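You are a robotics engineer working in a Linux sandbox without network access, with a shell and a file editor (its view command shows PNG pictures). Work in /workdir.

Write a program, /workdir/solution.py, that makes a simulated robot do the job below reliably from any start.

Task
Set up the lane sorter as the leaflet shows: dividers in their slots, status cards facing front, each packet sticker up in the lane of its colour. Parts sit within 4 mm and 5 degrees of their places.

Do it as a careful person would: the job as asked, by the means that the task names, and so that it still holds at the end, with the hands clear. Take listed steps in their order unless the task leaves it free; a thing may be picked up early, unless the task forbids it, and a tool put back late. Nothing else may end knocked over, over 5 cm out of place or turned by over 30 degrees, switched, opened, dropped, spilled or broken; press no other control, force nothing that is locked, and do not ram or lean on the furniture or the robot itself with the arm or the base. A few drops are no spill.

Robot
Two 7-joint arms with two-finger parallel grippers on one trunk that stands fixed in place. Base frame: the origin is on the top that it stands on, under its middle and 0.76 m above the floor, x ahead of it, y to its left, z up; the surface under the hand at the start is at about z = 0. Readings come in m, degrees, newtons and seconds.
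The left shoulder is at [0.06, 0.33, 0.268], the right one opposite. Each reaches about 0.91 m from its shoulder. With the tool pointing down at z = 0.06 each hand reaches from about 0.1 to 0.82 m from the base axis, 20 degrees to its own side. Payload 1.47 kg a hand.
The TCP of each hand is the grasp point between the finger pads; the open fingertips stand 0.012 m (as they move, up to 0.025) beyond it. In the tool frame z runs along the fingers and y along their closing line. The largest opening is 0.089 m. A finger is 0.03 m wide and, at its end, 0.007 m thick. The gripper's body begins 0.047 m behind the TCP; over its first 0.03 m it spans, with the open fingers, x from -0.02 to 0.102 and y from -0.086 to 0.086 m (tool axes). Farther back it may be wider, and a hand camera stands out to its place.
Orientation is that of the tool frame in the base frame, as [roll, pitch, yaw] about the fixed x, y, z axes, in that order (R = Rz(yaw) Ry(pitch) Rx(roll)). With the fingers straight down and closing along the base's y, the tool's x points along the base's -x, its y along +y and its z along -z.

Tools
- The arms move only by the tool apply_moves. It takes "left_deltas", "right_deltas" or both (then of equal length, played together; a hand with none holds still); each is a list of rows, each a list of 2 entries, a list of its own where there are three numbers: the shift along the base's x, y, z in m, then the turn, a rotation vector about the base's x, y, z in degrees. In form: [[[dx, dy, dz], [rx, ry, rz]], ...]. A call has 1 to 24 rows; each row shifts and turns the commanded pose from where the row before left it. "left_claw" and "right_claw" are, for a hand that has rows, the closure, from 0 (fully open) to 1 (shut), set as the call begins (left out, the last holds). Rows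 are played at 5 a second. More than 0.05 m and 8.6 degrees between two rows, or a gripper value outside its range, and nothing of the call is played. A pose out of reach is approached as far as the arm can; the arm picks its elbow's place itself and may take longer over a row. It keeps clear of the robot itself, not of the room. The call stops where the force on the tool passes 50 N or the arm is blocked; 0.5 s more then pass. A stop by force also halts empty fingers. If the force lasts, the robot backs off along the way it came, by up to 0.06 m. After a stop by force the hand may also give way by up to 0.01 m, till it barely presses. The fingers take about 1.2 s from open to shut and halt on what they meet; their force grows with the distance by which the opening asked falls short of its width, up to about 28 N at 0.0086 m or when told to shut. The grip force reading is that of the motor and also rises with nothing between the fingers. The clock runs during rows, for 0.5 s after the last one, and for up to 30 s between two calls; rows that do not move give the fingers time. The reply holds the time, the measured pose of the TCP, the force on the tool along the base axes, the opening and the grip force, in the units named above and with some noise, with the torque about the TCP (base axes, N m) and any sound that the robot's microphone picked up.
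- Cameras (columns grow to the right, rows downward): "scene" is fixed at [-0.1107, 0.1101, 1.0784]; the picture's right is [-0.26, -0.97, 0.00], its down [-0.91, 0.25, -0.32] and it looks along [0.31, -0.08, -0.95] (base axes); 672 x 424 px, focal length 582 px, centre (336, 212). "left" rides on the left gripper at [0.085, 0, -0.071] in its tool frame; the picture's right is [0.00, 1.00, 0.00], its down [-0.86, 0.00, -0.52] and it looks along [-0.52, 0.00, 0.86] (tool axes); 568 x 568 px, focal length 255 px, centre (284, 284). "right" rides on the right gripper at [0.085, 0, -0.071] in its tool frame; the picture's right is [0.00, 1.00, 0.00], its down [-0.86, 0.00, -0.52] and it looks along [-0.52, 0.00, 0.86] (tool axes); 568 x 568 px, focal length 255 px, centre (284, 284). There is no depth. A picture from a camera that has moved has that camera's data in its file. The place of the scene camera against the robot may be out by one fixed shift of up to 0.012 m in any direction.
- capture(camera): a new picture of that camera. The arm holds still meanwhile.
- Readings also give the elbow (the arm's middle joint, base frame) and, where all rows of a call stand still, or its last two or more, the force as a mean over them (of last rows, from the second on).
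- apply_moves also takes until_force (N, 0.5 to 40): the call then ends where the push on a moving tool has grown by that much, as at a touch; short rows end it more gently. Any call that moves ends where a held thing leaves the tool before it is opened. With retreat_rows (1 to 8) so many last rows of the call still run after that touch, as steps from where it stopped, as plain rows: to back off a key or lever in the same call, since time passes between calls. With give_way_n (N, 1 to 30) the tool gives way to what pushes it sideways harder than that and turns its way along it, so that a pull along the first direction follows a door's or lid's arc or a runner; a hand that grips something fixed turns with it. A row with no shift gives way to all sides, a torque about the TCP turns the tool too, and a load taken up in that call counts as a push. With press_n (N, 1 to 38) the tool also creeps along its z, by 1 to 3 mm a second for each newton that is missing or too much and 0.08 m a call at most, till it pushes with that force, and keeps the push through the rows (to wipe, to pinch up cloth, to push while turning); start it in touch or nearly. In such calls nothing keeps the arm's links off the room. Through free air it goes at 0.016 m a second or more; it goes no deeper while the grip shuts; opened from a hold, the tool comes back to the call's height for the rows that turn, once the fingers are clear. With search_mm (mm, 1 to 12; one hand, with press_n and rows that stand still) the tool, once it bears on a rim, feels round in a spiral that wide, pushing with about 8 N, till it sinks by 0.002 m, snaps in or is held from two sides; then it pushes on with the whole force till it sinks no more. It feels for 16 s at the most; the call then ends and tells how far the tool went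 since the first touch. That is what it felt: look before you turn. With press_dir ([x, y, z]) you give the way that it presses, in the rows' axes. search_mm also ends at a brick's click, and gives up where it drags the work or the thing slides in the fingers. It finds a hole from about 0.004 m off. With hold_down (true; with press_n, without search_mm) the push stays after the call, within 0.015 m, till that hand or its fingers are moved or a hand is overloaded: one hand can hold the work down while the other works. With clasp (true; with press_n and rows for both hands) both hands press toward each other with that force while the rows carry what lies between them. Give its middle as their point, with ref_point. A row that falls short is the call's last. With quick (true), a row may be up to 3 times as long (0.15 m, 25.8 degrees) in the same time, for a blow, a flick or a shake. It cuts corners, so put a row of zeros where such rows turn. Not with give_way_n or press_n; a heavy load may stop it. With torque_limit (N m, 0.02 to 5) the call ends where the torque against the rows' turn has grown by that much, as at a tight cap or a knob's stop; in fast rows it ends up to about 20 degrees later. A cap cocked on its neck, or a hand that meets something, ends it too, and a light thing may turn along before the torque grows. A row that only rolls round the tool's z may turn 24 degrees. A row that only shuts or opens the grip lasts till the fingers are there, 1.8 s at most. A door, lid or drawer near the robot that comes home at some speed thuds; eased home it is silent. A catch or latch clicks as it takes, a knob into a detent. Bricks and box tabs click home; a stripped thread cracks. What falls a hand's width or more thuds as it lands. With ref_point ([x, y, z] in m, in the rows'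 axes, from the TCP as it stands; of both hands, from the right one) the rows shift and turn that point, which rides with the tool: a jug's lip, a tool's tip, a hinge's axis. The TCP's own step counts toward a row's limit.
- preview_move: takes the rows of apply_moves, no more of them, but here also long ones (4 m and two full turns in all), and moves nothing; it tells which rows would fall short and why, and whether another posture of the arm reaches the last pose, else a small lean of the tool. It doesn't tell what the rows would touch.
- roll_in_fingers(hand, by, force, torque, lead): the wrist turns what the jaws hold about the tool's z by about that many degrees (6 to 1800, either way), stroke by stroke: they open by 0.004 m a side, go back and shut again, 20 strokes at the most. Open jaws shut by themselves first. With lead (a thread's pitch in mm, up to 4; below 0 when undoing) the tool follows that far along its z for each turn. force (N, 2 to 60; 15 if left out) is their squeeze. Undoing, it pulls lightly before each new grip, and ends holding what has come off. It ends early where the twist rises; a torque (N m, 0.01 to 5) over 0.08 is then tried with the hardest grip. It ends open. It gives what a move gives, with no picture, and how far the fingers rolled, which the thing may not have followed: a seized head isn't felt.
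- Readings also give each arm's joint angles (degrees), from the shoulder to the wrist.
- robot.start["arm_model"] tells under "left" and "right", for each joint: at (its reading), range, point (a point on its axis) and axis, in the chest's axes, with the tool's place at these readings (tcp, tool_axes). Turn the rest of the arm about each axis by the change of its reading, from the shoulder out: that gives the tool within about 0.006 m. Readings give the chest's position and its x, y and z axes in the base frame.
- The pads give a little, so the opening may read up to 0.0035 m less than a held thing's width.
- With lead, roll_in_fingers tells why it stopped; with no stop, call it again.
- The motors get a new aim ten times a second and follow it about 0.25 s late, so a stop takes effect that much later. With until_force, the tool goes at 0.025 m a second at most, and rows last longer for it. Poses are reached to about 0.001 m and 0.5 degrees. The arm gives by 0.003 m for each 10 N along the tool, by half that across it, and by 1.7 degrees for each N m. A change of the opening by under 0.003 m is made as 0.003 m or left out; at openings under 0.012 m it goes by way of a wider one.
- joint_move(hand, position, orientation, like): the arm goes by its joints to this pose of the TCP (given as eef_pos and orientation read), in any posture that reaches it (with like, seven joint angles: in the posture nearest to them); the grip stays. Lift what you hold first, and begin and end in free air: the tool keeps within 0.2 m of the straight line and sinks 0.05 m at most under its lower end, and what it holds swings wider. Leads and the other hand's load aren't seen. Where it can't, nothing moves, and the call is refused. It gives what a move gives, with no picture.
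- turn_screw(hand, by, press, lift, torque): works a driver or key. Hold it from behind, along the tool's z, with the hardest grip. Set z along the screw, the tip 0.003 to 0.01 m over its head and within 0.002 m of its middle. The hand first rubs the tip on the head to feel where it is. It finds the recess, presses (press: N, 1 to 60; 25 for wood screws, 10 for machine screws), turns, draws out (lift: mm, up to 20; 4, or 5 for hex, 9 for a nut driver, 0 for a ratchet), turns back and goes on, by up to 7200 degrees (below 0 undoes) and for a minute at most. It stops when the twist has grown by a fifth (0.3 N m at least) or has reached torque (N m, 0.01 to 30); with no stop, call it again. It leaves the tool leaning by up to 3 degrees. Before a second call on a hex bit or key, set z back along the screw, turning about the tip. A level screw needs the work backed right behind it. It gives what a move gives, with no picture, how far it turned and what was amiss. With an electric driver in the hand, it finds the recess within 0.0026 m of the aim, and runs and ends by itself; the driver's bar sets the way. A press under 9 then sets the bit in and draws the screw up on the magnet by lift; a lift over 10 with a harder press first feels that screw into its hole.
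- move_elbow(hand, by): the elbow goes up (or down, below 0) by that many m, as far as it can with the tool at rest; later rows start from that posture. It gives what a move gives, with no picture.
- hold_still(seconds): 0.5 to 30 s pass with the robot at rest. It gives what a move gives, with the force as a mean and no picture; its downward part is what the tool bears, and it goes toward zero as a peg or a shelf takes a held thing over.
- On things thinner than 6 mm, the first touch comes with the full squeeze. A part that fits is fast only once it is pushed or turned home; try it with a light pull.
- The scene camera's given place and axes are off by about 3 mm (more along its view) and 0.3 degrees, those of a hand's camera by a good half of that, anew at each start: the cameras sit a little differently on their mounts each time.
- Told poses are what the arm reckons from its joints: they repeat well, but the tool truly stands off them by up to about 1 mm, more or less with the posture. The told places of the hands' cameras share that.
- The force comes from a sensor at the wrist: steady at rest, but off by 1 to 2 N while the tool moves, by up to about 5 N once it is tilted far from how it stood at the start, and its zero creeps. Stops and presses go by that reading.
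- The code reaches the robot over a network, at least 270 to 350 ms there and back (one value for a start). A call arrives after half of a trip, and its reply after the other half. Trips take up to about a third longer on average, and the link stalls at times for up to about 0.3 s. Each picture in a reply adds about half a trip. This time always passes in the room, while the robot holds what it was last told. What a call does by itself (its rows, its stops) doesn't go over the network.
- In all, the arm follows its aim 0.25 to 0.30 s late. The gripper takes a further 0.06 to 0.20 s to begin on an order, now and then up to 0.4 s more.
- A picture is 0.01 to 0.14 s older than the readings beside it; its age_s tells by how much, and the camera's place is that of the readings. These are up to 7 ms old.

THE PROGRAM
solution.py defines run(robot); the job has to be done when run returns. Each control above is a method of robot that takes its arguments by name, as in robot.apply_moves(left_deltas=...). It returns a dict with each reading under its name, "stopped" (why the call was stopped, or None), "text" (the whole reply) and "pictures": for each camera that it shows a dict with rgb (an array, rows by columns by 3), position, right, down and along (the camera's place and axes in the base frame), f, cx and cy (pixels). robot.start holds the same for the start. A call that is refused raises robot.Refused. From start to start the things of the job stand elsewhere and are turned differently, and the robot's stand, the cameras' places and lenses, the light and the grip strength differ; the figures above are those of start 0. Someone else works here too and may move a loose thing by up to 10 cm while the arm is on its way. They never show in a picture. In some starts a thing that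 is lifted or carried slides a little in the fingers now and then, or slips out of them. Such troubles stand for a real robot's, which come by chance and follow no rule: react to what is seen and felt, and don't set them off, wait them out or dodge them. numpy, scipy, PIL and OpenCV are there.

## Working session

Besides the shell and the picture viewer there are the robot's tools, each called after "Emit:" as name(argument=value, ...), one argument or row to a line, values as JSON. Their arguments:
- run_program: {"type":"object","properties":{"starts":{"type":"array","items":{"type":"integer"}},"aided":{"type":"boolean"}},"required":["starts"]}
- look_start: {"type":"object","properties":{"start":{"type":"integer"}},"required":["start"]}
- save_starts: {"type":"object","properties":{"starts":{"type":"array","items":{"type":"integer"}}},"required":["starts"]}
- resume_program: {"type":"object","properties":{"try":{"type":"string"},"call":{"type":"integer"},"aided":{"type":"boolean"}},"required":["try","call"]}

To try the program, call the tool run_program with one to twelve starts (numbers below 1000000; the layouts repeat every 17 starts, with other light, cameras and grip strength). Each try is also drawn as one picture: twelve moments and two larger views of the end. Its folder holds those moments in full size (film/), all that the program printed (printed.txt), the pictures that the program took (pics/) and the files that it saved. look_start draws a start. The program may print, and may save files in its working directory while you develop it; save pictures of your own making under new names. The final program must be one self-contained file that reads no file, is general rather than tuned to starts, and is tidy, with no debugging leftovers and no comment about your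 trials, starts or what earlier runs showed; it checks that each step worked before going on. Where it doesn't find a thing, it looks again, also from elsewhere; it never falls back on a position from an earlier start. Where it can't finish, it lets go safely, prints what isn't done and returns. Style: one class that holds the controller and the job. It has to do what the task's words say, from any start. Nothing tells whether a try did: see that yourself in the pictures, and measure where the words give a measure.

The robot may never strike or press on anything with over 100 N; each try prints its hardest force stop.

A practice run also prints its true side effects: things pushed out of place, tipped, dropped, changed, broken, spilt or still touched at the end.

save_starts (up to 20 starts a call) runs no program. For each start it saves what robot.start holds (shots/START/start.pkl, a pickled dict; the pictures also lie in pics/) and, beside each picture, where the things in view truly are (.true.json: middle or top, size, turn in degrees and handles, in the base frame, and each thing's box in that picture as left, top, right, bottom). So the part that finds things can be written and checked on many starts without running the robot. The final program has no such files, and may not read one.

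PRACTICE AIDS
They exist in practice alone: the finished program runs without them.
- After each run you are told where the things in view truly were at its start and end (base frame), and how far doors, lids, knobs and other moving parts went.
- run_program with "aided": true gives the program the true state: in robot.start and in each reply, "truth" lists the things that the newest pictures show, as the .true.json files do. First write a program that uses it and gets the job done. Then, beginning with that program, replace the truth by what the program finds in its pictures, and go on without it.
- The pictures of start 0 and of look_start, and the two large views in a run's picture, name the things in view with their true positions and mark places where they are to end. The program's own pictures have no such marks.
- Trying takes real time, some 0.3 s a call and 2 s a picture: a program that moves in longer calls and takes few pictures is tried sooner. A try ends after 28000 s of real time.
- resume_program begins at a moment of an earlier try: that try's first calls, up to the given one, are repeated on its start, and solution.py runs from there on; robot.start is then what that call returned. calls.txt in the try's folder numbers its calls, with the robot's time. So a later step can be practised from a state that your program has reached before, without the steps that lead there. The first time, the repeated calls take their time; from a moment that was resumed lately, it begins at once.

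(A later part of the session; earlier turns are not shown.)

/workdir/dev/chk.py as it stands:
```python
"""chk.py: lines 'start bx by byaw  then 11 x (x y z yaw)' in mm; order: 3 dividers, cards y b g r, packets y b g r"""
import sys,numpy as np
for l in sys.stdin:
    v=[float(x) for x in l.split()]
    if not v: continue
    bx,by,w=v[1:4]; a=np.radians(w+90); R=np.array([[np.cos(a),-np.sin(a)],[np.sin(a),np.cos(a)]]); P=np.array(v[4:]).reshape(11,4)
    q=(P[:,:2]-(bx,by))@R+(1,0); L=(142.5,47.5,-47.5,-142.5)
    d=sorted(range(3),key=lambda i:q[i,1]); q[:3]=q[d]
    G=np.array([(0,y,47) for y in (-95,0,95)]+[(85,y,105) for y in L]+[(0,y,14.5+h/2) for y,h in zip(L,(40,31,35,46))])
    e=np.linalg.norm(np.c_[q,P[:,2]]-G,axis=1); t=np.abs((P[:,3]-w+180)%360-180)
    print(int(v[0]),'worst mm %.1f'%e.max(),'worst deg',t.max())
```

View /workdir/runs/059_start202/film.png

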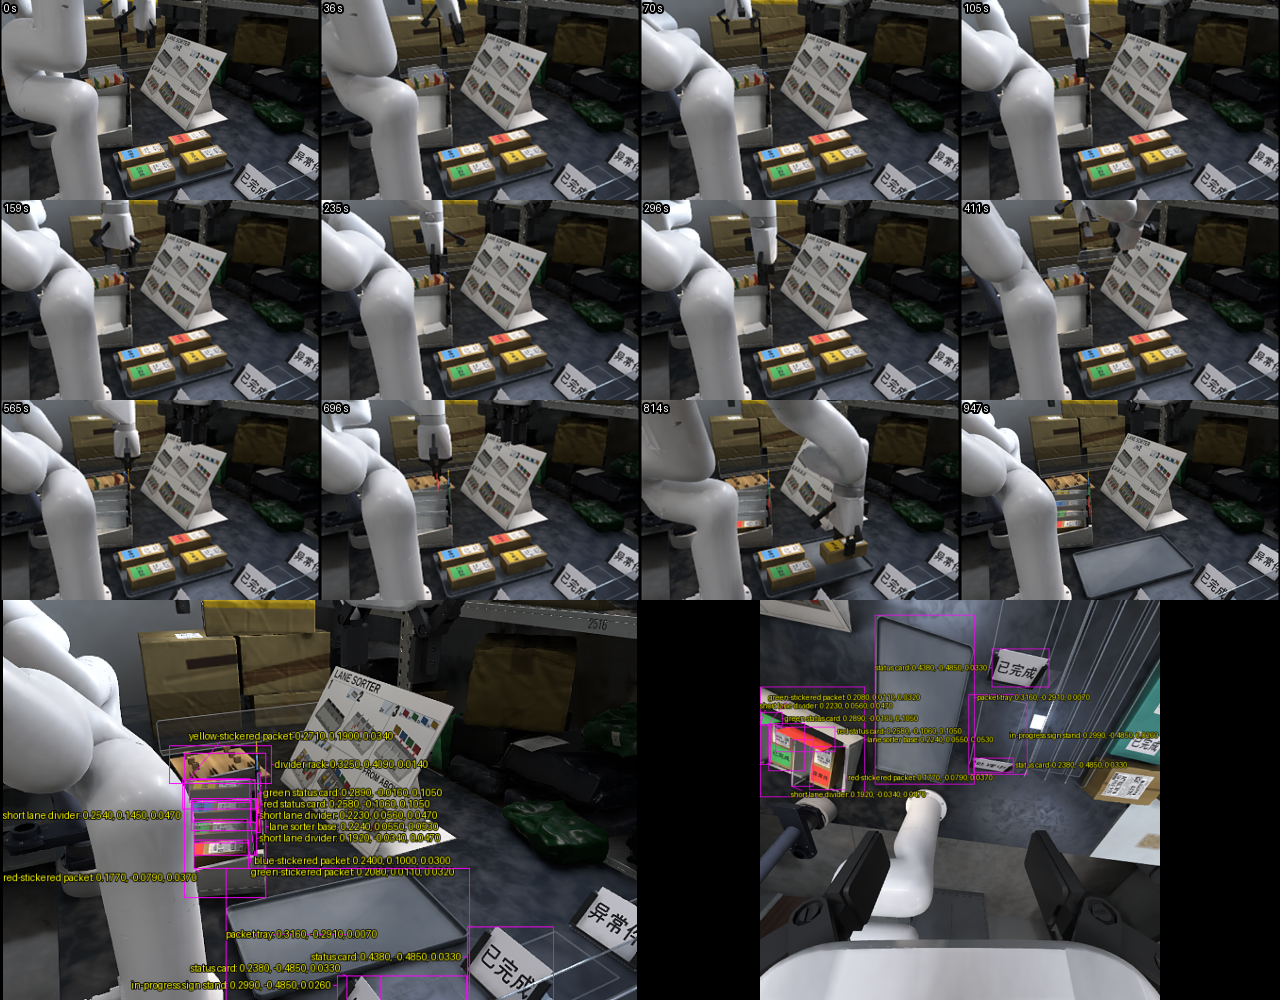

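View /workdir/runs/059_start201/film.png

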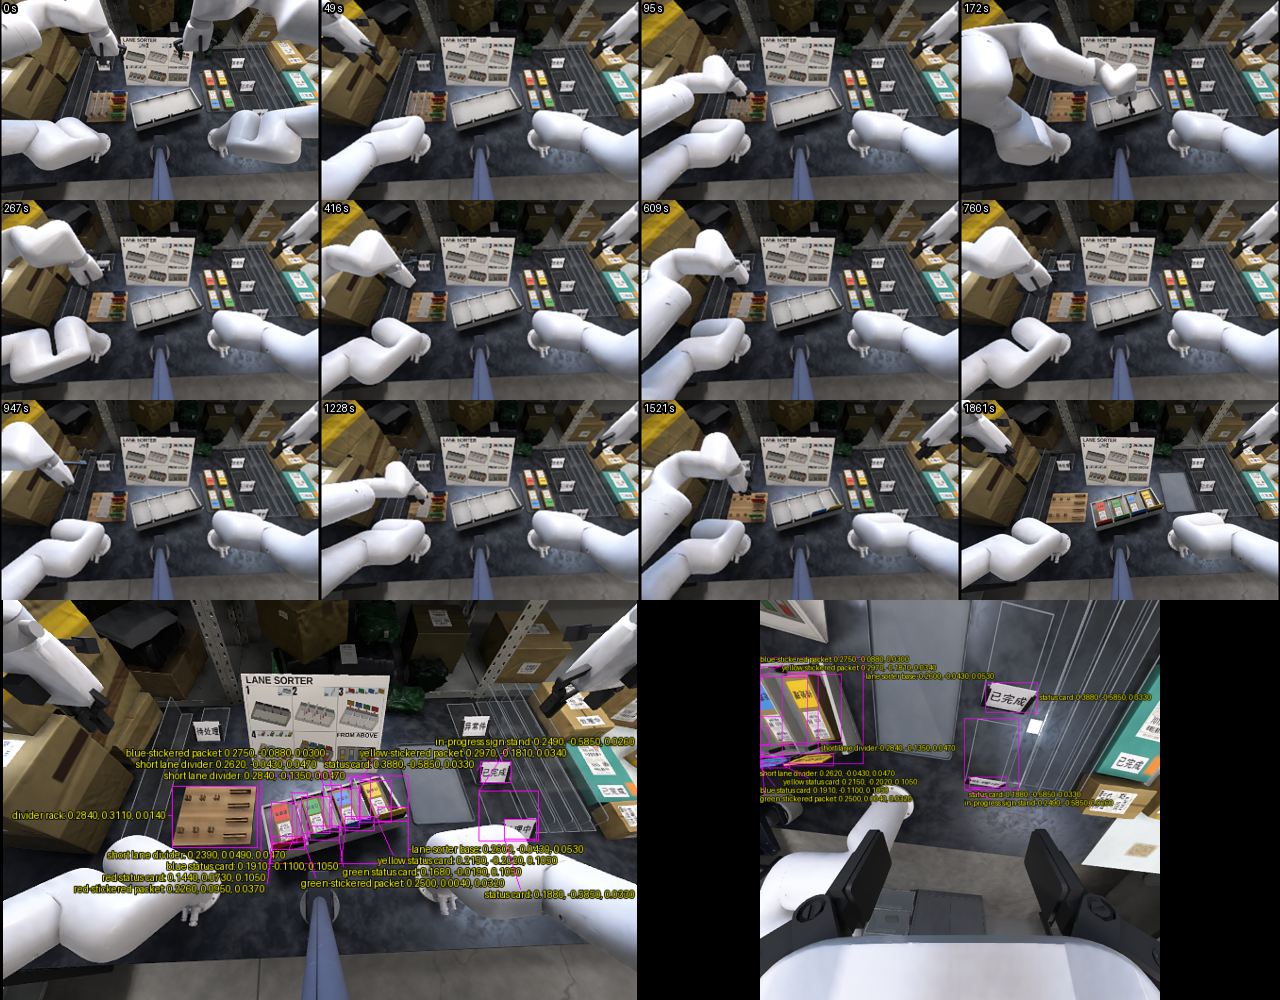

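```bash
cd /workdir; python - <<'E'
import cv2,numpy as np
a=[cv2.imread(f'runs/059_start202/pics/{n}_right.png') for n in (738,742)]
cv2.imwrite('view/end202.png',np.hstack(a))
v=[float(x) for x in "369 57 47 -95 363 -38 47 -95 356 -133 47 -95 458 97 105 -95 452 3 105 -95 444 -92 105 -95 436 -187 105 -94 372 102 34 -95 367 9 30 -94 358 -86 32 -95 351 -181 37 -95".split()]
np.set_printoptions(precision=1,suppress=True,linewidth=200)
for w in (-95,-94.55):
    a=np.radians(w+90); R=np.array([[np.cos(a),-np.sin(a)],[np.sin(a),np.cos(a)]]); P=np.array(v).reshape(11,4)
    q=(P[:,:2]-(364,-39))@R+(1,0); L=(142.5,47.5,-47.5,-142.5)
    G=np.array([(0,y) for y in (95,0,-95)]+[(85,y) for y in L]+[(0,y) for y in L])
    print(w,(q-G).T)
E
```

```text
-95 [[-2.4 -0.1  1.2 -2.2  0.   0.3  0.6 -3.3 -0.2 -0.9  0.4]
 [ 1.1  0.9  0.7  1.2  2.   1.7  1.3 -1.3  0.6  0.2 -0.1]]
-94.55 [[-1.6 -0.1  0.5 -1.1  0.4 -0.  -0.5 -2.2  0.2 -1.3 -0.7]
 [ 1.1  0.9  0.7  0.5  1.3  1.   0.7 -1.3  0.6  0.2 -0.1]]
```

View /workdir/view/end202.png

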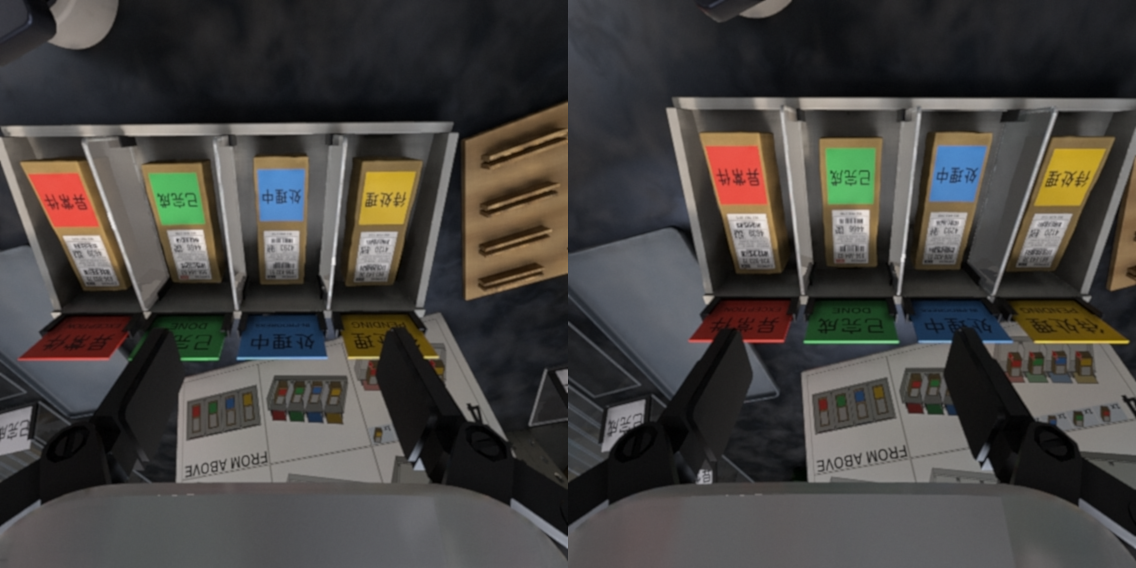

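Emit:
run_program(
  starts=[212,213,214,215,216,217,218,219,229,230,231,248],
)

```text
start 212: the program ran to its end; ended at 659 s after 521 calls; force stops 0; side effects: none; picture: runs/060_start212/film.png
truly, at the start (base frame, m): lane sorter base middle [0.265, 0.018, 0.053], turned -136.0 degrees; short lane divider middle [0.34, 0.462, 0.042], turned -90.0 degrees; short lane divider middle [0.34, 0.417, 0.042], turned -90.0 degrees; short lane divider middle [0.34, 0.372, 0.042], turned -90.0 degrees; yellow status card middle [0.316, 0.299, 0.039], turned -90.0 degrees; blue status card middle [0.416, 0.3, 0.039], turned -90.0 degrees; green status card middle [0.266, 0.299, 0.039], turned -90.0 degrees; red status card middle [0.366, 0.3, 0.039], turned -90.0 degrees; yellow-stickered packet middle [0.411, -0.383, 0.024], turned -89.0 degrees; blue-stickered packet middle [0.254, -0.299, 0.02], turned -89.0 degrees; green-stickered packet middle [0.255, -0.385, 0.022], turned -89.0 degrees; red-stickered packet middle [0.41, -0.297, 0.027], turned -89.0 degrees; divider rack middle [0.34, 0.367, 0.014], turned -90.0 degrees; lane sorter leaflet middle [0.593, 0.002, 0.133], turned -91.0 degrees; status card middle [0.652, 0.428, 0.033], turned -91.0 degrees; left end divider middle [0.495, 0.544, 0.045], turned -91.0 degrees
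truly, at the end (base frame, m): lane sorter base middle [0.265, 0.018, 0.053], turned -136.0 degrees; short lane divider middle [0.332, 0.085, 0.047], turned -136.0 degrees; short lane divider middle [0.263, 0.02, 0.047], turned -136.0 degrees; short lane divider middle [0.196, -0.047, 0.047], turned -136.0 degrees; yellow status card middle [0.425, 0.055, 0.105], turned -137.0 degrees; blue status card middle [0.357, -0.009, 0.105], turned -136.0 degrees; green status card middle [0.288, -0.075, 0.105], turned -136.0 degrees; red status card middle [0.22, -0.141, 0.105], turned -136.0 degrees; yellow-stickered packet middle [0.366, 0.118, 0.034], turned -136.0 degrees; blue-stickered packet middle [0.297, 0.051, 0.03], turned -136.0 degrees; green-stickered packet middle [0.228, -0.014, 0.032], turned -136.0 degrees; red-stickered packet middle [0.16, -0.08, 0.037], turned -136.0 degrees; status card middle [0.238, -0.535, 0.033], turned -90.0 degrees; in-progress sign stand middle [0.299, -0.535, 0.026], turned -90.0 degrees; status card middle [0.438, -0.535, 0.033], turned -90.0 degrees; packet tray middle [0.333, -0.342, 0.007], turned -89.0 degrees
Lanes from left to right: yellow, blue, green, red
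The green card: it slipped out of the fingers.
The yellow packet: it does not stand ready for the right hand.
The lane sorter is set up.

start 213: the program ran to its end; ended at 741 s after 525 calls; force stops 0; side effects: none; picture: runs/060_start213/film.png
truly, at the start (base frame, m): lane sorter base middle [0.271, 0.013, 0.053], turned 123.0 degrees; short lane divider middle [0.34, 0.455, 0.042], turned -90.0 degrees; short lane divider middle [0.34, 0.41, 0.042], turned -90.0 degrees; short lane divider middle [0.34, 0.365, 0.042], turned -90.0 degrees; yellow status card middle [0.315, 0.292, 0.039], turned -90.0 degrees; blue status card middle [0.415, 0.292, 0.039], turned -90.0 degrees; green status card middle [0.265, 0.292, 0.039], turned -90.0 degrees; red status card middle [0.365, 0.292, 0.039], turned -90.0 degrees; yellow-stickered packet middle [0.463, -0.357, 0.024], turned -90.0 degrees; blue-stickered packet middle [0.307, -0.271, 0.02], turned -90.0 degrees; green-stickered packet middle [0.307, -0.357, 0.022], turned -90.0 degrees; red-stickered packet middle [0.463, -0.271, 0.027], turned -90.0 degrees; divider rack middle [0.34, 0.36, 0.014], turned -90.0 degrees; lane sorter leaflet middle [0.581, 0.035, 0.133], turned -87.0 degrees; status card middle [0.652, 0.428, 0.033], turned -91.0 degrees; left end divider middle [0.495, 0.544, 0.045], turned -91.0 degrees
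truly, at the end (base frame, m): lane sorter base middle [0.271, 0.013, 0.053], turned 123.0 degrees; short lane divider middle [0.325, -0.065, 0.047], turned 124.0 degrees; short lane divider middle [0.272, 0.014, 0.047], turned 124.0 degrees; short lane divider middle [0.22, 0.094, 0.047], turned 124.0 degrees; yellow status card middle [0.279, -0.151, 0.105], turned 123.0 degrees; blue status card middle [0.227, -0.072, 0.105], turned 124.0 degrees; green status card middle [0.175, 0.006, 0.105], turned 124.0 degrees; red status card middle [0.122, 0.085, 0.105], turned 124.0 degrees; yellow-stickered packet middle [0.351, -0.104, 0.034], turned 124.0 degrees; blue-stickered packet middle [0.298, -0.025, 0.03], turned 124.0 degrees; green-stickered packet middle [0.246, 0.054, 0.032], turned 123.0 degrees; red-stickered packet middle [0.195, 0.135, 0.037], turned 123.0 degrees; status card middle [0.238, -0.535, 0.033], turned -90.0 degrees; in-progress sign stand middle [0.299, -0.535, 0.026], turned -90.0 degrees; status card middle [0.438, -0.535, 0.033], turned -90.0 degrees; divider rack middle [0.34, 0.359, 0.014], turned -90.0 degrees
Lanes from left to right: yellow, blue, green, red
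The red card: it slipped out of the fingers.
The red packet did not come to rest in its seat; lifting it again.
The red packet did not come to rest in its seat; lifting it again.
The lane sorter is set up.

start 214: the program ran to its end; ended at 798 s after 551 calls; force stops 0; side effects: none; picture: runs/060_start214/film.png
truly, at the start (base frame, m): lane sorter base middle [0.157, -0.162, 0.053], turned -176.0 degrees; short lane divider middle [0.355, 0.205, 0.042], turned -92.0 degrees; short lane divider middle [0.354, 0.16, 0.042], turned -92.0 degrees; short lane divider middle [0.353, 0.115, 0.042], turned -92.0 degrees; yellow status card middle [0.326, 0.043, 0.039], turned -92.0 degrees; blue status card middle [0.426, 0.04, 0.039], turned -92.0 degrees; green status card middle [0.276, 0.044, 0.039], turned -92.0 degrees; red status card middle [0.376, 0.041, 0.039], turned -92.0 degrees; yellow-stickered packet middle [0.426, -0.627, 0.024], turned -96.0 degrees; blue-stickered packet middle [0.279, -0.526, 0.02], turned -96.0 degrees; green-stickered packet middle [0.271, -0.611, 0.022], turned -96.0 degrees; red-stickered packet middle [0.435, -0.541, 0.027], turned -96.0 degrees; lane sorter leaflet middle [0.535, -0.235, 0.133], turned -90.0 degrees; packing slip middle [0.898, -0.345, 0.117], its own corners [[0.841, -0.315, 0.114], [0.841, -0.375, 0.114], [0.955, -0.375, 0.117], [0.955, -0.315, 0.117]], 100% lying open; crumpled green bag middle [0.74, -0.534, 0.03], turned -104.0 degrees; divider rack middle [0.352, 0.11, 0.014], turned -92.0 degrees
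truly, at the end (base frame, m): lane sorter base middle [0.222, -0.143, 0.053], turned 137.0 degrees; short lane divider middle [0.292, -0.207, 0.047], turned 137.0 degrees; short lane divider middle [0.222, -0.143, 0.047], turned 137.0 degrees; short lane divider middle [0.153, -0.078, 0.047], turned 137.0 degrees; yellow status card middle [0.268, -0.302, 0.105], turned 137.0 degrees; blue status card middle [0.199, -0.237, 0.105], turned 137.0 degrees; green status card middle [0.13, -0.171, 0.105], turned 137.0 degrees; red status card middle [0.061, -0.107, 0.105], turned 137.0 degrees; yellow-stickered packet middle [0.326, -0.24, 0.034], turned 137.0 degrees; blue-stickered packet middle [0.257, -0.175, 0.03], turned 137.0 degrees; green-stickered packet middle [0.189, -0.111, 0.032], turned 137.0 degrees; red-stickered packet middle [0.12, -0.044, 0.037], turned 137.0 degrees; big yellow-taped carton middle [0.552, 0.547, 0.387], turned -102.0 degrees; tall carton middle [0.317, 0.545, 0.143], turned -97.0 degrees; left end divider middle [0.445, 0.294, 0.045], turned -91.0 degrees; packet tray middle [0.353, -0.576, 0.007], turned -96.0 degrees
Lanes from left to right: yellow, blue, green, red
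The green card: it does not stand ready for the left hand.
The lane sorter is set up.

start 215: the program ran to its end; ended at 652 s after 481 calls; force stops 0; side effects: none; picture: runs/060_start215/film.png
truly, at the start (base frame, m): lane sorter base middle [0.232, -0.04, 0.053], turned -63.0 degrees; short lane divider middle [0.29, 0.405, 0.042], turned -90.0 degrees; short lane divider middle [0.29, 0.36, 0.042], turned -90.0 degrees; short lane divider middle [0.29, 0.315, 0.042], turned -90.0 degrees; yellow status card middle [0.265, 0.242, 0.039], turned -90.0 degrees; blue status card middle [0.365, 0.242, 0.039], turned -90.0 degrees; green status card middle [0.215, 0.242, 0.039], turned -90.0 degrees; red status card middle [0.315, 0.242, 0.039], turned -90.0 degrees; yellow-stickered packet middle [0.39, -0.432, 0.024], turned -94.0 degrees; blue-stickered packet middle [0.241, -0.335, 0.02], turned -94.0 degrees; green-stickered packet middle [0.235, -0.42, 0.022], turned -94.0 degrees; red-stickered packet middle [0.397, -0.346, 0.027], turned -94.0 degrees; lane sorter leaflet middle [0.531, -0.023, 0.133], turned -88.0 degrees; divider rack middle [0.29, 0.31, 0.014], turned -90.0 degrees; status card middle [0.602, 0.378, 0.033], turned -91.0 degrees; left end divider middle [0.445, 0.494, 0.045], turned -91.0 degrees
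truly, at the end (base frame, m): lane sorter base middle [0.232, -0.04, 0.053], turned -63.0 degrees; short lane divider middle [0.188, 0.044, 0.047], turned -63.0 degrees; short lane divider middle [0.231, -0.04, 0.047], turned -63.0 degrees; short lane divider middle [0.275, -0.124, 0.047], turned -63.0 degrees; yellow status card middle [0.242, 0.126, 0.105], turned -62.0 degrees; blue status card middle [0.285, 0.041, 0.105], turned -63.0 degrees; green status card middle [0.329, -0.044, 0.105], turned -63.0 degrees; red status card middle [0.371, -0.128, 0.105], turned -63.0 degrees; yellow-stickered packet middle [0.167, 0.088, 0.034], turned -63.0 degrees; blue-stickered packet middle [0.211, 0.003, 0.03], turned -63.0 degrees; green-stickered packet middle [0.253, -0.081, 0.032], turned -63.0 degrees; red-stickered packet middle [0.296, -0.166, 0.037], turned -63.0 degrees; status card middle [0.388, -0.585, 0.033], turned -90.0 degrees; status card middle [0.188, -0.585, 0.033], turned -90.0 degrees; divider rack middle [0.291, 0.31, 0.014], turned -90.0 degrees; in-progress sign stand middle [0.249, -0.585, 0.026], turned -90.0 degrees
Lanes from left to right: yellow, blue, green, red
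The lane sorter is set up.

start 216: the program ran to its end; ended at 631 s after 476 calls; force stops 0; side effects: none; picture: runs/060_start216/film.png
truly, at the start (base frame, m): lane sorter base middle [0.276, -0.091, 0.053], turned -98.0 degrees; short lane divider middle [0.34, 0.355, 0.042], turned -90.0 degrees; short lane divider middle [0.34, 0.31, 0.042], turned -90.0 degrees; short lane divider middle [0.34, 0.265, 0.042], turned -90.0 degrees; yellow status card middle [0.315, 0.192, 0.039], turned -90.0 degrees; blue status card middle [0.415, 0.192, 0.039], turned -90.0 degrees; green status card middle [0.265, 0.192, 0.039], turned -90.0 degrees; red status card middle [0.365, 0.192, 0.039], turned -90.0 degrees; yellow-stickered packet middle [0.41, -0.483, 0.024], turned -97.0 degrees; blue-stickered packet middle [0.266, -0.378, 0.02], turned -97.0 degrees; green-stickered packet middle [0.255, -0.463, 0.022], turned -97.0 degrees; red-stickered packet middle [0.421, -0.398, 0.027], turned -97.0 degrees; divider rack middle [0.34, 0.26, 0.014], turned -90.0 degrees; lane sorter leaflet middle [0.58, -0.069, 0.133], turned -92.0 degrees; status card middle [0.652, 0.328, 0.033], turned -91.0 degrees; packet tray middle [0.338, -0.43, 0.007], turned -97.0 degrees
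truly, at the end (base frame, m): lane sorter base middle [0.276, -0.091, 0.053], turned -98.0 degrees; short lane divider middle [0.289, 0.003, 0.047], turned -98.0 degrees; short lane divider middle [0.275, -0.091, 0.047], turned -98.0 degrees; short lane divider middle [0.262, -0.185, 0.047], turned -98.0 degrees; yellow status card middle [0.38, 0.038, 0.105], turned -98.0 degrees; blue status card middle [0.367, -0.057, 0.105], turned -98.0 degrees; green status card middle [0.353, -0.151, 0.105], turned -98.0 degrees; red status card middle [0.339, -0.244, 0.105], turned -98.0 degrees; yellow-stickered packet middle [0.296, 0.05, 0.034], turned -98.0 degrees; blue-stickered packet middle [0.282, -0.044, 0.03], turned -98.0 degrees; green-stickered packet middle [0.269, -0.137, 0.032], turned -98.0 degrees; red-stickered packet middle [0.255, -0.231, 0.037], turned -98.0 degrees; status card middle [0.238, -0.635, 0.033], turned -90.0 degrees; in-progress sign stand middle [0.299, -0.635, 0.026], turned -90.0 degrees; status card middle [0.438, -0.635, 0.033], turned -90.0 degrees; divider rack middle [0.339, 0.261, 0.014], turned -90.0 degrees
Lanes from left to right: yellow, blue, green, red
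The yellow card did not come to rest in its seat; lifting it again.
The lane sorter is set up.

start 217: the program ran to its end; ended at 712 s after 514 calls; force stops 0; side effects: none; picture: runs/060_start217/film.png
truly, at the start (base frame, m): lane sorter base middle [0.199, 0.01, 0.053], turned 99.0 degrees; short lane divider middle [0.34, 0.455, 0.042], turned -90.0 degrees; short lane divider middle [0.34, 0.41, 0.042], turned -90.0 degrees; short lane divider middle [0.34, 0.365, 0.042], turned -90.0 degrees; yellow status card middle [0.315, 0.292, 0.039], turned -90.0 degrees; blue status card middle [0.415, 0.292, 0.039], turned -90.0 degrees; green status card middle [0.265, 0.292, 0.039], turned -90.0 degrees; red status card middle [0.365, 0.292, 0.039], turned -90.0 degrees; yellow-stickered packet middle [0.442, -0.385, 0.024], turned -91.0 degrees; blue-stickered packet middle [0.287, -0.298, 0.02], turned -91.0 degrees; green-stickered packet middle [0.286, -0.384, 0.022], turned -91.0 degrees; red-stickered packet middle [0.443, -0.299, 0.027], turned -91.0 degrees; divider rack middle [0.34, 0.36, 0.014], turned -90.0 degrees; lane sorter leaflet middle [0.513, 0.001, 0.133], turned -101.0 degrees; left end divider middle [0.495, 0.544, 0.045], turned -91.0 degrees; status card middle [0.652, 0.428, 0.033], turned -91.0 degrees
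truly, at the end (base frame, m): lane sorter base middle [0.199, 0.01, 0.053], turned 99.0 degrees; short lane divider middle [0.214, -0.083, 0.047], turned 99.0 degrees; short lane divider middle [0.199, 0.01, 0.047], turned 99.0 degrees; short lane divider middle [0.184, 0.104, 0.047], turned 99.0 degrees; yellow status card middle [0.137, -0.143, 0.105], turned 99.0 degrees; blue status card middle [0.123, -0.05, 0.105], turned 98.0 degrees; green status card middle [0.108, 0.044, 0.105], turned 99.0 degrees; red status card middle [0.093, 0.138, 0.105], turned 99.0 degrees; yellow-stickered packet middle [0.222, -0.13, 0.034], turned 99.0 degrees; blue-stickered packet middle [0.207, -0.036, 0.03], turned 99.0 degrees; green-stickered packet middle [0.193, 0.058, 0.032], turned 99.0 degrees; red-stickered packet middle [0.178, 0.152, 0.037], turned 99.0 degrees; status card middle [0.238, -0.535, 0.033], turned -90.0 degrees; in-progress sign stand middle [0.299, -0.535, 0.026], turned -90.0 degrees; status card middle [0.438, -0.535, 0.033], turned -90.0 degrees; divider rack middle [0.34, 0.36, 0.014], turned -90.0 degrees
Lanes from left to right: yellow, blue, green, red
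The lane sorter is set up.

start 218: the program ran to its end; ended at 683 s after 495 calls; force stops 0; side effects: none; picture: runs/060_start218/film.png
truly, at the start (base frame, m): lane sorter base middle [0.26, -0.043, 0.053], turned 104.0 degrees; short lane divider middle [0.29, 0.405, 0.042], turned -90.0 degrees; short lane divider middle [0.29, 0.36, 0.042], turned -90.0 degrees; short lane divider middle [0.29, 0.315, 0.042], turned -90.0 degrees; yellow status card middle [0.265, 0.242, 0.039], turned -90.0 degrees; blue status card middle [0.365, 0.242, 0.039], turned -90.0 degrees; green status card middle [0.215, 0.242, 0.039], turned -90.0 degrees; red status card middle [0.315, 0.242, 0.039], turned -90.0 degrees; yellow-stickered packet middle [0.458, -0.431, 0.024], turned -89.0 degrees; blue-stickered packet middle [0.301, -0.347, 0.02], turned -89.0 degrees; green-stickered packet middle [0.302, -0.433, 0.022], turned -89.0 degrees; red-stickered packet middle [0.457, -0.345, 0.027], turned -89.0 degrees; lane sorter leaflet middle [0.529, -0.006, 0.133], turned -94.0 degrees; divider rack middle [0.29, 0.31, 0.014], turned -90.0 degrees; packet tray middle [0.379, -0.389, 0.007], turned -89.0 degrees; crumpled green bag middle [0.74, -0.334, 0.03], turned -104.0 degrees
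truly, at the end (base frame, m): lane sorter base middle [0.26, -0.043, 0.053], turned 104.0 degrees; short lane divider middle [0.286, -0.135, 0.047], turned 104.0 degrees; short lane divider middle [0.261, -0.043, 0.047], turned 104.0 degrees; short lane divider middle [0.238, 0.049, 0.047], turned 105.0 degrees; yellow status card middle [0.215, -0.203, 0.105], turned 104.0 degrees; blue status card middle [0.191, -0.11, 0.105], turned 104.0 degrees; green status card middle [0.167, -0.018, 0.105], turned 104.0 degrees; red status card middle [0.144, 0.075, 0.105], turned 104.0 degrees; yellow-stickered packet middle [0.297, -0.181, 0.034], turned 104.0 degrees; blue-stickered packet middle [0.272, -0.088, 0.03], turned 104.0 degrees; green-stickered packet middle [0.25, 0.004, 0.032], turned 104.0 degrees; red-stickered packet middle [0.226, 0.096, 0.037], turned 105.0 degrees; status card middle [0.388, -0.585, 0.033], turned -90.0 degrees; status card middle [0.188, -0.585, 0.033], turned -90.0 degrees; in-progress sign stand middle [0.249, -0.585, 0.026], turned -90.0 degrees; divider rack middle [0.289, 0.31, 0.014], turned -90.0 degrees
Lanes from left to right: yellow, blue, green, red
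The yellow card did not come to rest in its seat; lifting it again.
The lane sorter is set up.

start 219: the program ran to its end; ended at 618 s after 485 calls; force stops 0; side effects: none; picture: runs/060_start219/film.png
truly, at the start (base frame, m): lane sorter base middle [0.224, 0.056, 0.053], turned -109.0 degrees; short lane divider middle [0.322, 0.504, 0.042], turned -89.0 degrees; short lane divider middle [0.323, 0.459, 0.042], turned -89.0 degrees; short lane divider middle [0.323, 0.414, 0.042], turned -89.0 degrees; yellow status card middle [0.299, 0.341, 0.039], turned -89.0 degrees; blue status card middle [0.399, 0.342, 0.039], turned -89.0 degrees; green status card middle [0.249, 0.34, 0.039], turned -89.0 degrees; red status card middle [0.349, 0.341, 0.039], turned -89.0 degrees; yellow-stickered packet middle [0.39, -0.34, 0.024], turned -95.0 degrees; blue-stickered packet middle [0.242, -0.242, 0.02], turned -95.0 degrees; green-stickered packet middle [0.235, -0.327, 0.022], turned -95.0 degrees; red-stickered packet middle [0.397, -0.254, 0.027], turned -95.0 degrees; lane sorter leaflet middle [0.539, 0.055, 0.133], turned -90.0 degrees; left end divider middle [0.495, 0.594, 0.045], turned -91.0 degrees; divider rack middle [0.323, 0.409, 0.014], turned -89.0 degrees; status card middle [0.652, 0.479, 0.033], turned -91.0 degrees
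truly, at the end (base frame, m): lane sorter base middle [0.224, 0.056, 0.053], turned -109.0 degrees; short lane divider middle [0.254, 0.146, 0.047], turned -109.0 degrees; short lane divider middle [0.223, 0.056, 0.047], turned -109.0 degrees; short lane divider middle [0.192, -0.034, 0.047], turned -109.0 degrees; yellow status card middle [0.35, 0.163, 0.105], turned -109.0 degrees; blue status card middle [0.319, 0.073, 0.105], turned -109.0 degrees; green status card middle [0.288, -0.016, 0.105], turned -109.0 degrees; red status card middle [0.257, -0.106, 0.105], turned -109.0 degrees; yellow-stickered packet middle [0.271, 0.191, 0.034], turned -109.0 degrees; blue-stickered packet middle [0.239, 0.1, 0.03], turned -109.0 degrees; green-stickered packet middle [0.208, 0.011, 0.032], turned -109.0 degrees; red-stickered packet middle [0.177, -0.078, 0.037], turned -109.0 degrees; status card middle [0.238, -0.485, 0.033], turned -90.0 degrees; in-progress sign stand middle [0.299, -0.485, 0.026], turned -90.0 degrees; status card middle [0.438, -0.485, 0.033], turned -90.0 degrees; divider rack middle [0.323, 0.409, 0.014], turned -89.0 degrees
Lanes from left to right: yellow, blue, green, red
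The lane sorter is set up.

start 229: the program ran to its end; ended at 668 s after 508 calls; force stops 0; side effects: none; picture: runs/060_start229/film.png
truly, at the start (base frame, m): lane sorter base middle [0.265, 0.018, 0.053], turned -136.0 degrees; short lane divider middle [0.34, 0.462, 0.042], turned -90.0 degrees; short lane divider middle [0.34, 0.417, 0.042], turned -90.0 degrees; short lane divider middle [0.34, 0.372, 0.042], turned -90.0 degrees; yellow status card middle [0.316, 0.299, 0.039], turned -90.0 degrees; blue status card middle [0.416, 0.3, 0.039], turned -90.0 degrees; green status card middle [0.266, 0.299, 0.039], turned -90.0 degrees; red status card middle [0.366, 0.3, 0.039], turned -90.0 degrees; yellow-stickered packet middle [0.411, -0.383, 0.024], turned -89.0 degrees; blue-stickered packet middle [0.254, -0.299, 0.02], turned -89.0 degrees; green-stickered packet middle [0.255, -0.385, 0.022], turned -89.0 degrees; red-stickered packet middle [0.41, -0.297, 0.027], turned -89.0 degrees; lane sorter leaflet middle [0.593, 0.002, 0.133], turned -91.0 degrees; status card middle [0.652, 0.428, 0.033], turned -91.0 degrees; divider rack middle [0.34, 0.367, 0.014], turned -90.0 degrees; left end divider middle [0.495, 0.544, 0.045], turned -91.0 degrees
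truly, at the end (base frame, m): lane sorter base middle [0.265, 0.018, 0.053], turned -136.0 degrees; short lane divider middle [0.332, 0.085, 0.047], turned -136.0 degrees; short lane divider middle [0.264, 0.019, 0.047], turned -136.0 degrees; short lane divider middle [0.195, -0.047, 0.047], turned -136.0 degrees; yellow status card middle [0.426, 0.056, 0.105], turned -136.0 degrees; blue status card middle [0.357, -0.01, 0.105], turned -136.0 degrees; green status card middle [0.289, -0.076, 0.105], turned -136.0 degrees; red status card middle [0.22, -0.141, 0.105], turned -137.0 degrees; yellow-stickered packet middle [0.368, 0.117, 0.034], turned -137.0 degrees; blue-stickered packet middle [0.299, 0.052, 0.03], turned -136.0 degrees; green-stickered packet middle [0.23, -0.014, 0.032], turned -136.0 degrees; red-stickered packet middle [0.161, -0.079, 0.037], turned -137.0 degrees; status card middle [0.238, -0.535, 0.033], turned -90.0 degrees; in-progress sign stand middle [0.299, -0.535, 0.026], turned -90.0 degrees; status card middle [0.438, -0.535, 0.033], turned -90.0 degrees; packet tray middle [0.332, -0.342, 0.007], turned -89.0 degrees
Lanes from left to right: yellow, blue, green, red
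The blue card: it slipped out of the fingers.
The lane sorter is set up.

start 230: the program ran to its end; ended at 665 s after 480 calls; force stops 0; side effects: none; picture: runs/060_start230/film.png
truly, at the start (base frame, m): lane sorter base middle [0.271, 0.013, 0.053], turned 123.0 degrees; short lane divider middle [0.34, 0.455, 0.042], turned -90.0 degrees; short lane divider middle [0.34, 0.41, 0.042], turned -90.0 degrees; short lane divider middle [0.34, 0.365, 0.042], turned -90.0 degrees; yellow status card middle [0.315, 0.292, 0.039], turned -90.0 degrees; blue status card middle [0.415, 0.292, 0.039], turned -90.0 degrees; green status card middle [0.265, 0.292, 0.039], turned -90.0 degrees; red status card middle [0.365, 0.292, 0.039], turned -90.0 degrees; yellow-stickered packet middle [0.463, -0.357, 0.024], turned -90.0 degrees; blue-stickered packet middle [0.307, -0.271, 0.02], turned -90.0 degrees; green-stickered packet middle [0.307, -0.357, 0.022], turned -90.0 degrees; red-stickered packet middle [0.463, -0.271, 0.027], turned -90.0 degrees; status card middle [0.652, 0.428, 0.033], turned -91.0 degrees; left end divider middle [0.495, 0.544, 0.045], turned -91.0 degrees; divider rack middle [0.34, 0.36, 0.014], turned -90.0 degrees; pending sign stand middle [0.713, 0.427, 0.026], turned -91.0 degrees
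truly, at the end (base frame, m): lane sorter base middle [0.271, 0.013, 0.053], turned 123.0 degrees; short lane divider middle [0.325, -0.065, 0.047], turned 124.0 degrees; short lane divider middle [0.272, 0.014, 0.047], turned 124.0 degrees; short lane divider middle [0.22, 0.093, 0.047], turned 124.0 degrees; yellow status card middle [0.28, -0.152, 0.105], turned 124.0 degrees; blue status card middle [0.227, -0.073, 0.105], turned 124.0 degrees; green status card middle [0.175, 0.007, 0.105], turned 124.0 degrees; red status card middle [0.123, 0.085, 0.105], turned 124.0 degrees; yellow-stickered packet middle [0.351, -0.104, 0.034], turned 123.0 degrees; blue-stickered packet middle [0.298, -0.026, 0.03], turned 123.0 degrees; green-stickered packet middle [0.247, 0.054, 0.032], turned 123.0 degrees; red-stickered packet middle [0.194, 0.133, 0.037], turned 123.0 degrees; status card middle [0.238, -0.535, 0.033], turned -90.0 degrees; in-progress sign stand middle [0.299, -0.535, 0.026], turned -90.0 degrees; status card middle [0.438, -0.535, 0.033], turned -90.0 degrees; divider rack middle [0.34, 0.36, 0.014], turned -90.0 degrees
Lanes from left to right: yellow, blue, green, red
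The lane sorter is set up.

start 231: the program ran to its end; ended at 787 s after 530 calls; force stops 0; side effects: none; picture: runs/060_start231/film.png
truly, at the start (base frame, m): lane sorter base middle [0.157, -0.162, 0.053], turned -176.0 degrees; short lane divider middle [0.355, 0.205, 0.042], turned -92.0 degrees; short lane divider middle [0.354, 0.16, 0.042], turned -92.0 degrees; short lane divider middle [0.353, 0.115, 0.042], turned -92.0 degrees; yellow status card middle [0.326, 0.043, 0.039], turned -92.0 degrees; blue status card middle [0.426, 0.04, 0.039], turned -92.0 degrees; green status card middle [0.276, 0.044, 0.039], turned -92.0 degrees; red status card middle [0.376, 0.041, 0.039], turned -92.0 degrees; yellow-stickered packet middle [0.426, -0.627, 0.024], turned -96.0 degrees; green-stickered packet middle [0.271, -0.611, 0.022], turned -96.0 degrees; lane sorter leaflet middle [0.526, -0.239, 0.133], turned -90.0 degrees; packing slip middle [0.898, -0.345, 0.117], its own corners [[0.841, -0.315, 0.114], [0.841, -0.375, 0.114], [0.955, -0.375, 0.117], [0.955, -0.315, 0.117]], 100% lying open; crumpled green bag middle [0.74, -0.534, 0.03], turned -104.0 degrees; rolled grey bag middle [0.838, -0.225, 0.005], turned -79.0 degrees; divider rack middle [0.352, 0.11, 0.014], turned -92.0 degrees; battered carton middle [0.993, -0.173, 0.218], turned -49.0 degrees
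truly, at the end (base frame, m): lane sorter base middle [0.231, -0.139, 0.053], turned 128.0 degrees; short lane divider middle [0.29, -0.213, 0.047], turned 128.0 degrees; short lane divider middle [0.232, -0.139, 0.047], turned 128.0 degrees; short lane divider middle [0.173, -0.064, 0.047], turned 128.0 degrees; yellow status card middle [0.253, -0.304, 0.105], turned 128.0 degrees; blue status card middle [0.194, -0.228, 0.105], turned 128.0 degrees; green status card middle [0.136, -0.154, 0.105], turned 128.0 degrees; red status card middle [0.077, -0.08, 0.105], turned 128.0 degrees; yellow-stickered packet middle [0.32, -0.25, 0.034], turned 128.0 degrees; blue-stickered packet middle [0.262, -0.175, 0.03], turned 128.0 degrees; green-stickered packet middle [0.203, -0.101, 0.032], turned 128.0 degrees; red-stickered packet middle [0.145, -0.025, 0.037], turned 128.0 degrees; big yellow-taped carton middle [0.552, 0.547, 0.387], turned -102.0 degrees; tall carton middle [0.317, 0.545, 0.143], turned -97.0 degrees; left end divider middle [0.445, 0.294, 0.045], turned -91.0 degrees; packet tray middle [0.353, -0.576, 0.007], turned -96.0 degrees
Lanes from left to right: yellow, blue, green, red
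The lane sorter is set up.

start 248: the program ran to its end; ended at 855 s after 580 calls; force stops 0; side effects: none; picture: runs/060_start248/film.png
truly, at the start (base frame, m): lane sorter base middle [0.157, -0.162, 0.053], turned -176.0 degrees; short lane divider middle [0.355, 0.205, 0.042], turned -92.0 degrees; short lane divider middle [0.354, 0.16, 0.042], turned -92.0 degrees; short lane divider middle [0.353, 0.115, 0.042], turned -92.0 degrees; yellow status card middle [0.326, 0.043, 0.039], turned -92.0 degrees; blue status card middle [0.426, 0.04, 0.039], turned -92.0 degrees; green status card middle [0.276, 0.044, 0.039], turned -92.0 degrees; red status card middle [0.376, 0.041, 0.039], turned -92.0 degrees; yellow-stickered packet middle [0.426, -0.627, 0.024], turned -96.0 degrees; blue-stickered packet middle [0.279, -0.526, 0.02], turned -96.0 degrees; green-stickered packet middle [0.271, -0.611, 0.022], turned -96.0 degrees; red-stickered packet middle [0.435, -0.541, 0.027], turned -96.0 degrees; lane sorter leaflet middle [0.535, -0.235, 0.133], turned -90.0 degrees; divider rack middle [0.352, 0.11, 0.014], turned -92.0 degrees; packing slip middle [0.898, -0.345, 0.117], its own corners [[0.841, -0.315, 0.114], [0.841, -0.375, 0.114], [0.955, -0.375, 0.117], [0.955, -0.315, 0.117]], 100% lying open; crumpled green bag middle [0.74, -0.534, 0.03], turned -104.0 degrees
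truly, at the end (base frame, m): lane sorter base middle [0.221, -0.145, 0.053], turned 137.0 degrees; short lane divider middle [0.292, -0.209, 0.047], turned 137.0 degrees; short lane divider middle [0.223, -0.144, 0.047], turned 137.0 degrees; short lane divider middle [0.153, -0.08, 0.047], turned 137.0 degrees; yellow status card middle [0.269, -0.305, 0.105], turned 137.0 degrees; blue status card middle [0.199, -0.24, 0.105], turned 137.0 degrees; green status card middle [0.129, -0.174, 0.105], turned 137.0 degrees; red status card middle [0.06, -0.111, 0.105], turned 137.0 degrees; yellow-stickered packet middle [0.327, -0.241, 0.034], turned 137.0 degrees; blue-stickered packet middle [0.258, -0.176, 0.03], turned 137.0 degrees; green-stickered packet middle [0.189, -0.112, 0.032], turned 137.0 degrees; red-stickered packet middle [0.118, -0.047, 0.037], turned 137.0 degrees; left end divider middle [0.445, 0.294, 0.045], turned -91.0 degrees; packet tray middle [0.353, -0.576, 0.007], turned -96.0 degrees; status card middle [0.388, -0.785, 0.033], turned -90.0 degrees; status card middle [0.188, -0.785, 0.033], turned -90.0 degrees
Lanes from left to right: yellow, blue, green, red
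The blue card: it slipped out of the fingers.
The green card: it does not stand ready for the left hand.
The lane sorter is set up.
```

```bash
cd /workdir; python dev/chk.py <<'E'
212 265 18 -136 332 85 47 -136 263 20 47 -136 196 -47 47 -136 425 55 105 -137 357 -9 105 -136 288 -75 105 -136 220 -141 105 -136 366 118 34 -136 297 51 30 -136 228 -14 32 -136 160 -80 37 -136
213 271 13 123 325 -65 47 124 272 14 47 124 220 94 47 124 279 -151 105 123 227 -72 105 124 175 6 105 124 122 85 105 124 351 -104 34 124 298 -25 30 124 246 54 32 123 195 135 37 123
214 222 -143 137 292 -207 47 137 222 -143 47 137 153 -78 47 137 268 -302 105 137 199 -237 105 137 130 -171 105 137 61 -107 105 137 326 -240 34 137 257 -175 30 137 189 -111 32 137 120 -44 37 137
215 232 -40 -63 188 44 47 -63 231 -40 47 -63 275 -124 47 -63 242 126 105 -62 285 41 105 -63 329 -44 105 -63 371 -128 105 -63 167 88 34 -63 211 3 30 -63 253 -81 32 -63 296 -166 37 -63
216 276 -91 -98 289 3 47 -98 275 -91 47 -98 262 -185 47 -98 380 38 105 -98 367 -57 105 -98 353 -151 105 -98 339 -244 105 -98 296 50 34 -98 282 -44 30 -98 269 -137 32 -98 255 -231 37 -98
217 199 10 99 214 -83 47 99 199 10 47 99 184 104 47 99 137 -143 105 99 123 -50 105 98 108 44 105 99 93 138 105 99 222 -130 34 99 207 -36 30 99 193 58 32 99 178 152 37 99
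218 260 -43 104 286 -135 47 104 261 -43 47 104 238 49 47 105 215 -203 105 104 191 -110 105 104 167 -18 105 104 144 75 105 104 297 -181 34 104 272 -88 30 104 250 4 32 104 226 96 37 105
219 224 56 -109 254 146 47 -109 223 56 47 -109 192 -34 47 -109 350 163 105 -109 319 73 105 -109 288 -16 105 -109 257 -106 105 -109 271 191 34 -109 239 100 30 -109 208 11 32 -109 177 -78 37 -109
229 265 18 -136 332 85 47 -136 264 19 47 -136 195 -47 47 -136 426 56 105 -136 357 -10 105 -136 289 -76 105 -136 220 -141 105 -137 368 117 34 -137 299 52 30 -136 230 -14 32 -136 161 -79 37 -137
230 271 13 123 325 -65 47 124 272 14 47 124 220 93 47 124 280 -152 105 124 227 -73 105 124 175 7 105 124 123 85 105 124 351 -104 34 123 298 -26 30 123 247 54 32 123 194 133 37 123
231 231 -139 128 290 -213 47 128 232 -139 47 128 173 -64 47 128 253 -304 105 128 194 -228 105 128 136 -154 105 128 77 -80 105 128 320 -250 34 128 262 -175 30 128 203 -101 32 128 145 -25 37 128
248 221 -145 137 292 -209 47 137 223 -144 47 137 153 -80 47 137 269 -305 105 137 199 -240 105 137 129 -174 105 137 60 -111 105 137 327 -241 34 137 258 -176 30 137 189 -112 32 137 118 -47 37 137
E
cat runs/059*/printed.txt runs/060*/printed.txt | grep -c "slipped"; grep -l slipped runs/059*/printed.txt runs/060*/printed.txt | wc -l; cat runs/059*/printed.txt runs/060*/printed.txt | grep -c "did not come to rest"; grep -l "did not come to rest" runs/059*/printed.txt runs/060*/printed.txt | wc -l; cat runs/059*/printed.txt runs/060*/printed.txt | sed -E 's/(yellow|blue|green|red) (card|packet)|divider [123]/X/' | sort | uniq -c
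python - <<'E'
import cv2,numpy as np,glob,os
for p in ('059','060'):
    T=[]
    for r in sorted(glob.glob(f'runs/{p}*')):
        f=sorted(glob.glob(r+'/pics/*_right.png'),key=lambda s:int(os.path.basename(s).split('_')[0]))[-2]
        im=cv2.imread(f)[40:400]; im=cv2.resize(im,(500,317),interpolation=cv2.INTER_AREA); cv2.putText(im,r[-3:],(5,25),0,0.8,(255,255,255),2); T.append(im)
    cv2.imwrite(f'view/ends{p}.png',np.vstack([np.hstack(T[i:i+3]) for i in range(0,12,3)]))
E
cmp solution.py dev/core.py; cmp solution.py runs/060_start248/solution.py
```

```text
212 worst mm 2.2 worst deg 1.0
213 worst mm 2.6 worst deg 1.0
214 worst mm 1.9 worst deg 0.0
215 worst mm 1.8 worst deg 1.0
216 worst mm 1.8 worst deg 0.0
217 worst mm 1.6 worst deg 1.0
218 worst mm 2.5 worst deg 1.0
219 worst mm 1.6 worst deg 0.0
229 worst mm 1.6 worst deg 1.0
230 worst mm 2.6 worst deg 1.0
231 worst mm 1.6 worst deg 0.0
248 worst mm 2.1 worst deg 0.0
13
11
11
6
     24 Lanes from left to right: yellow, blue, green, red
     11 The X did not come to rest in its seat; lifting it again.
      2 The X: it does not stand ready for the left hand.
      4 The X: it does not stand ready for the right hand.
     11 The X: it needed more room.
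     13 The X: it slipped out of the fingers.
      1 The X: the grip missed.
      1 The X: the hand did not get where it should.
      1 The fingers met something on their way to the X.
     24 The lane sorter is set up.
```

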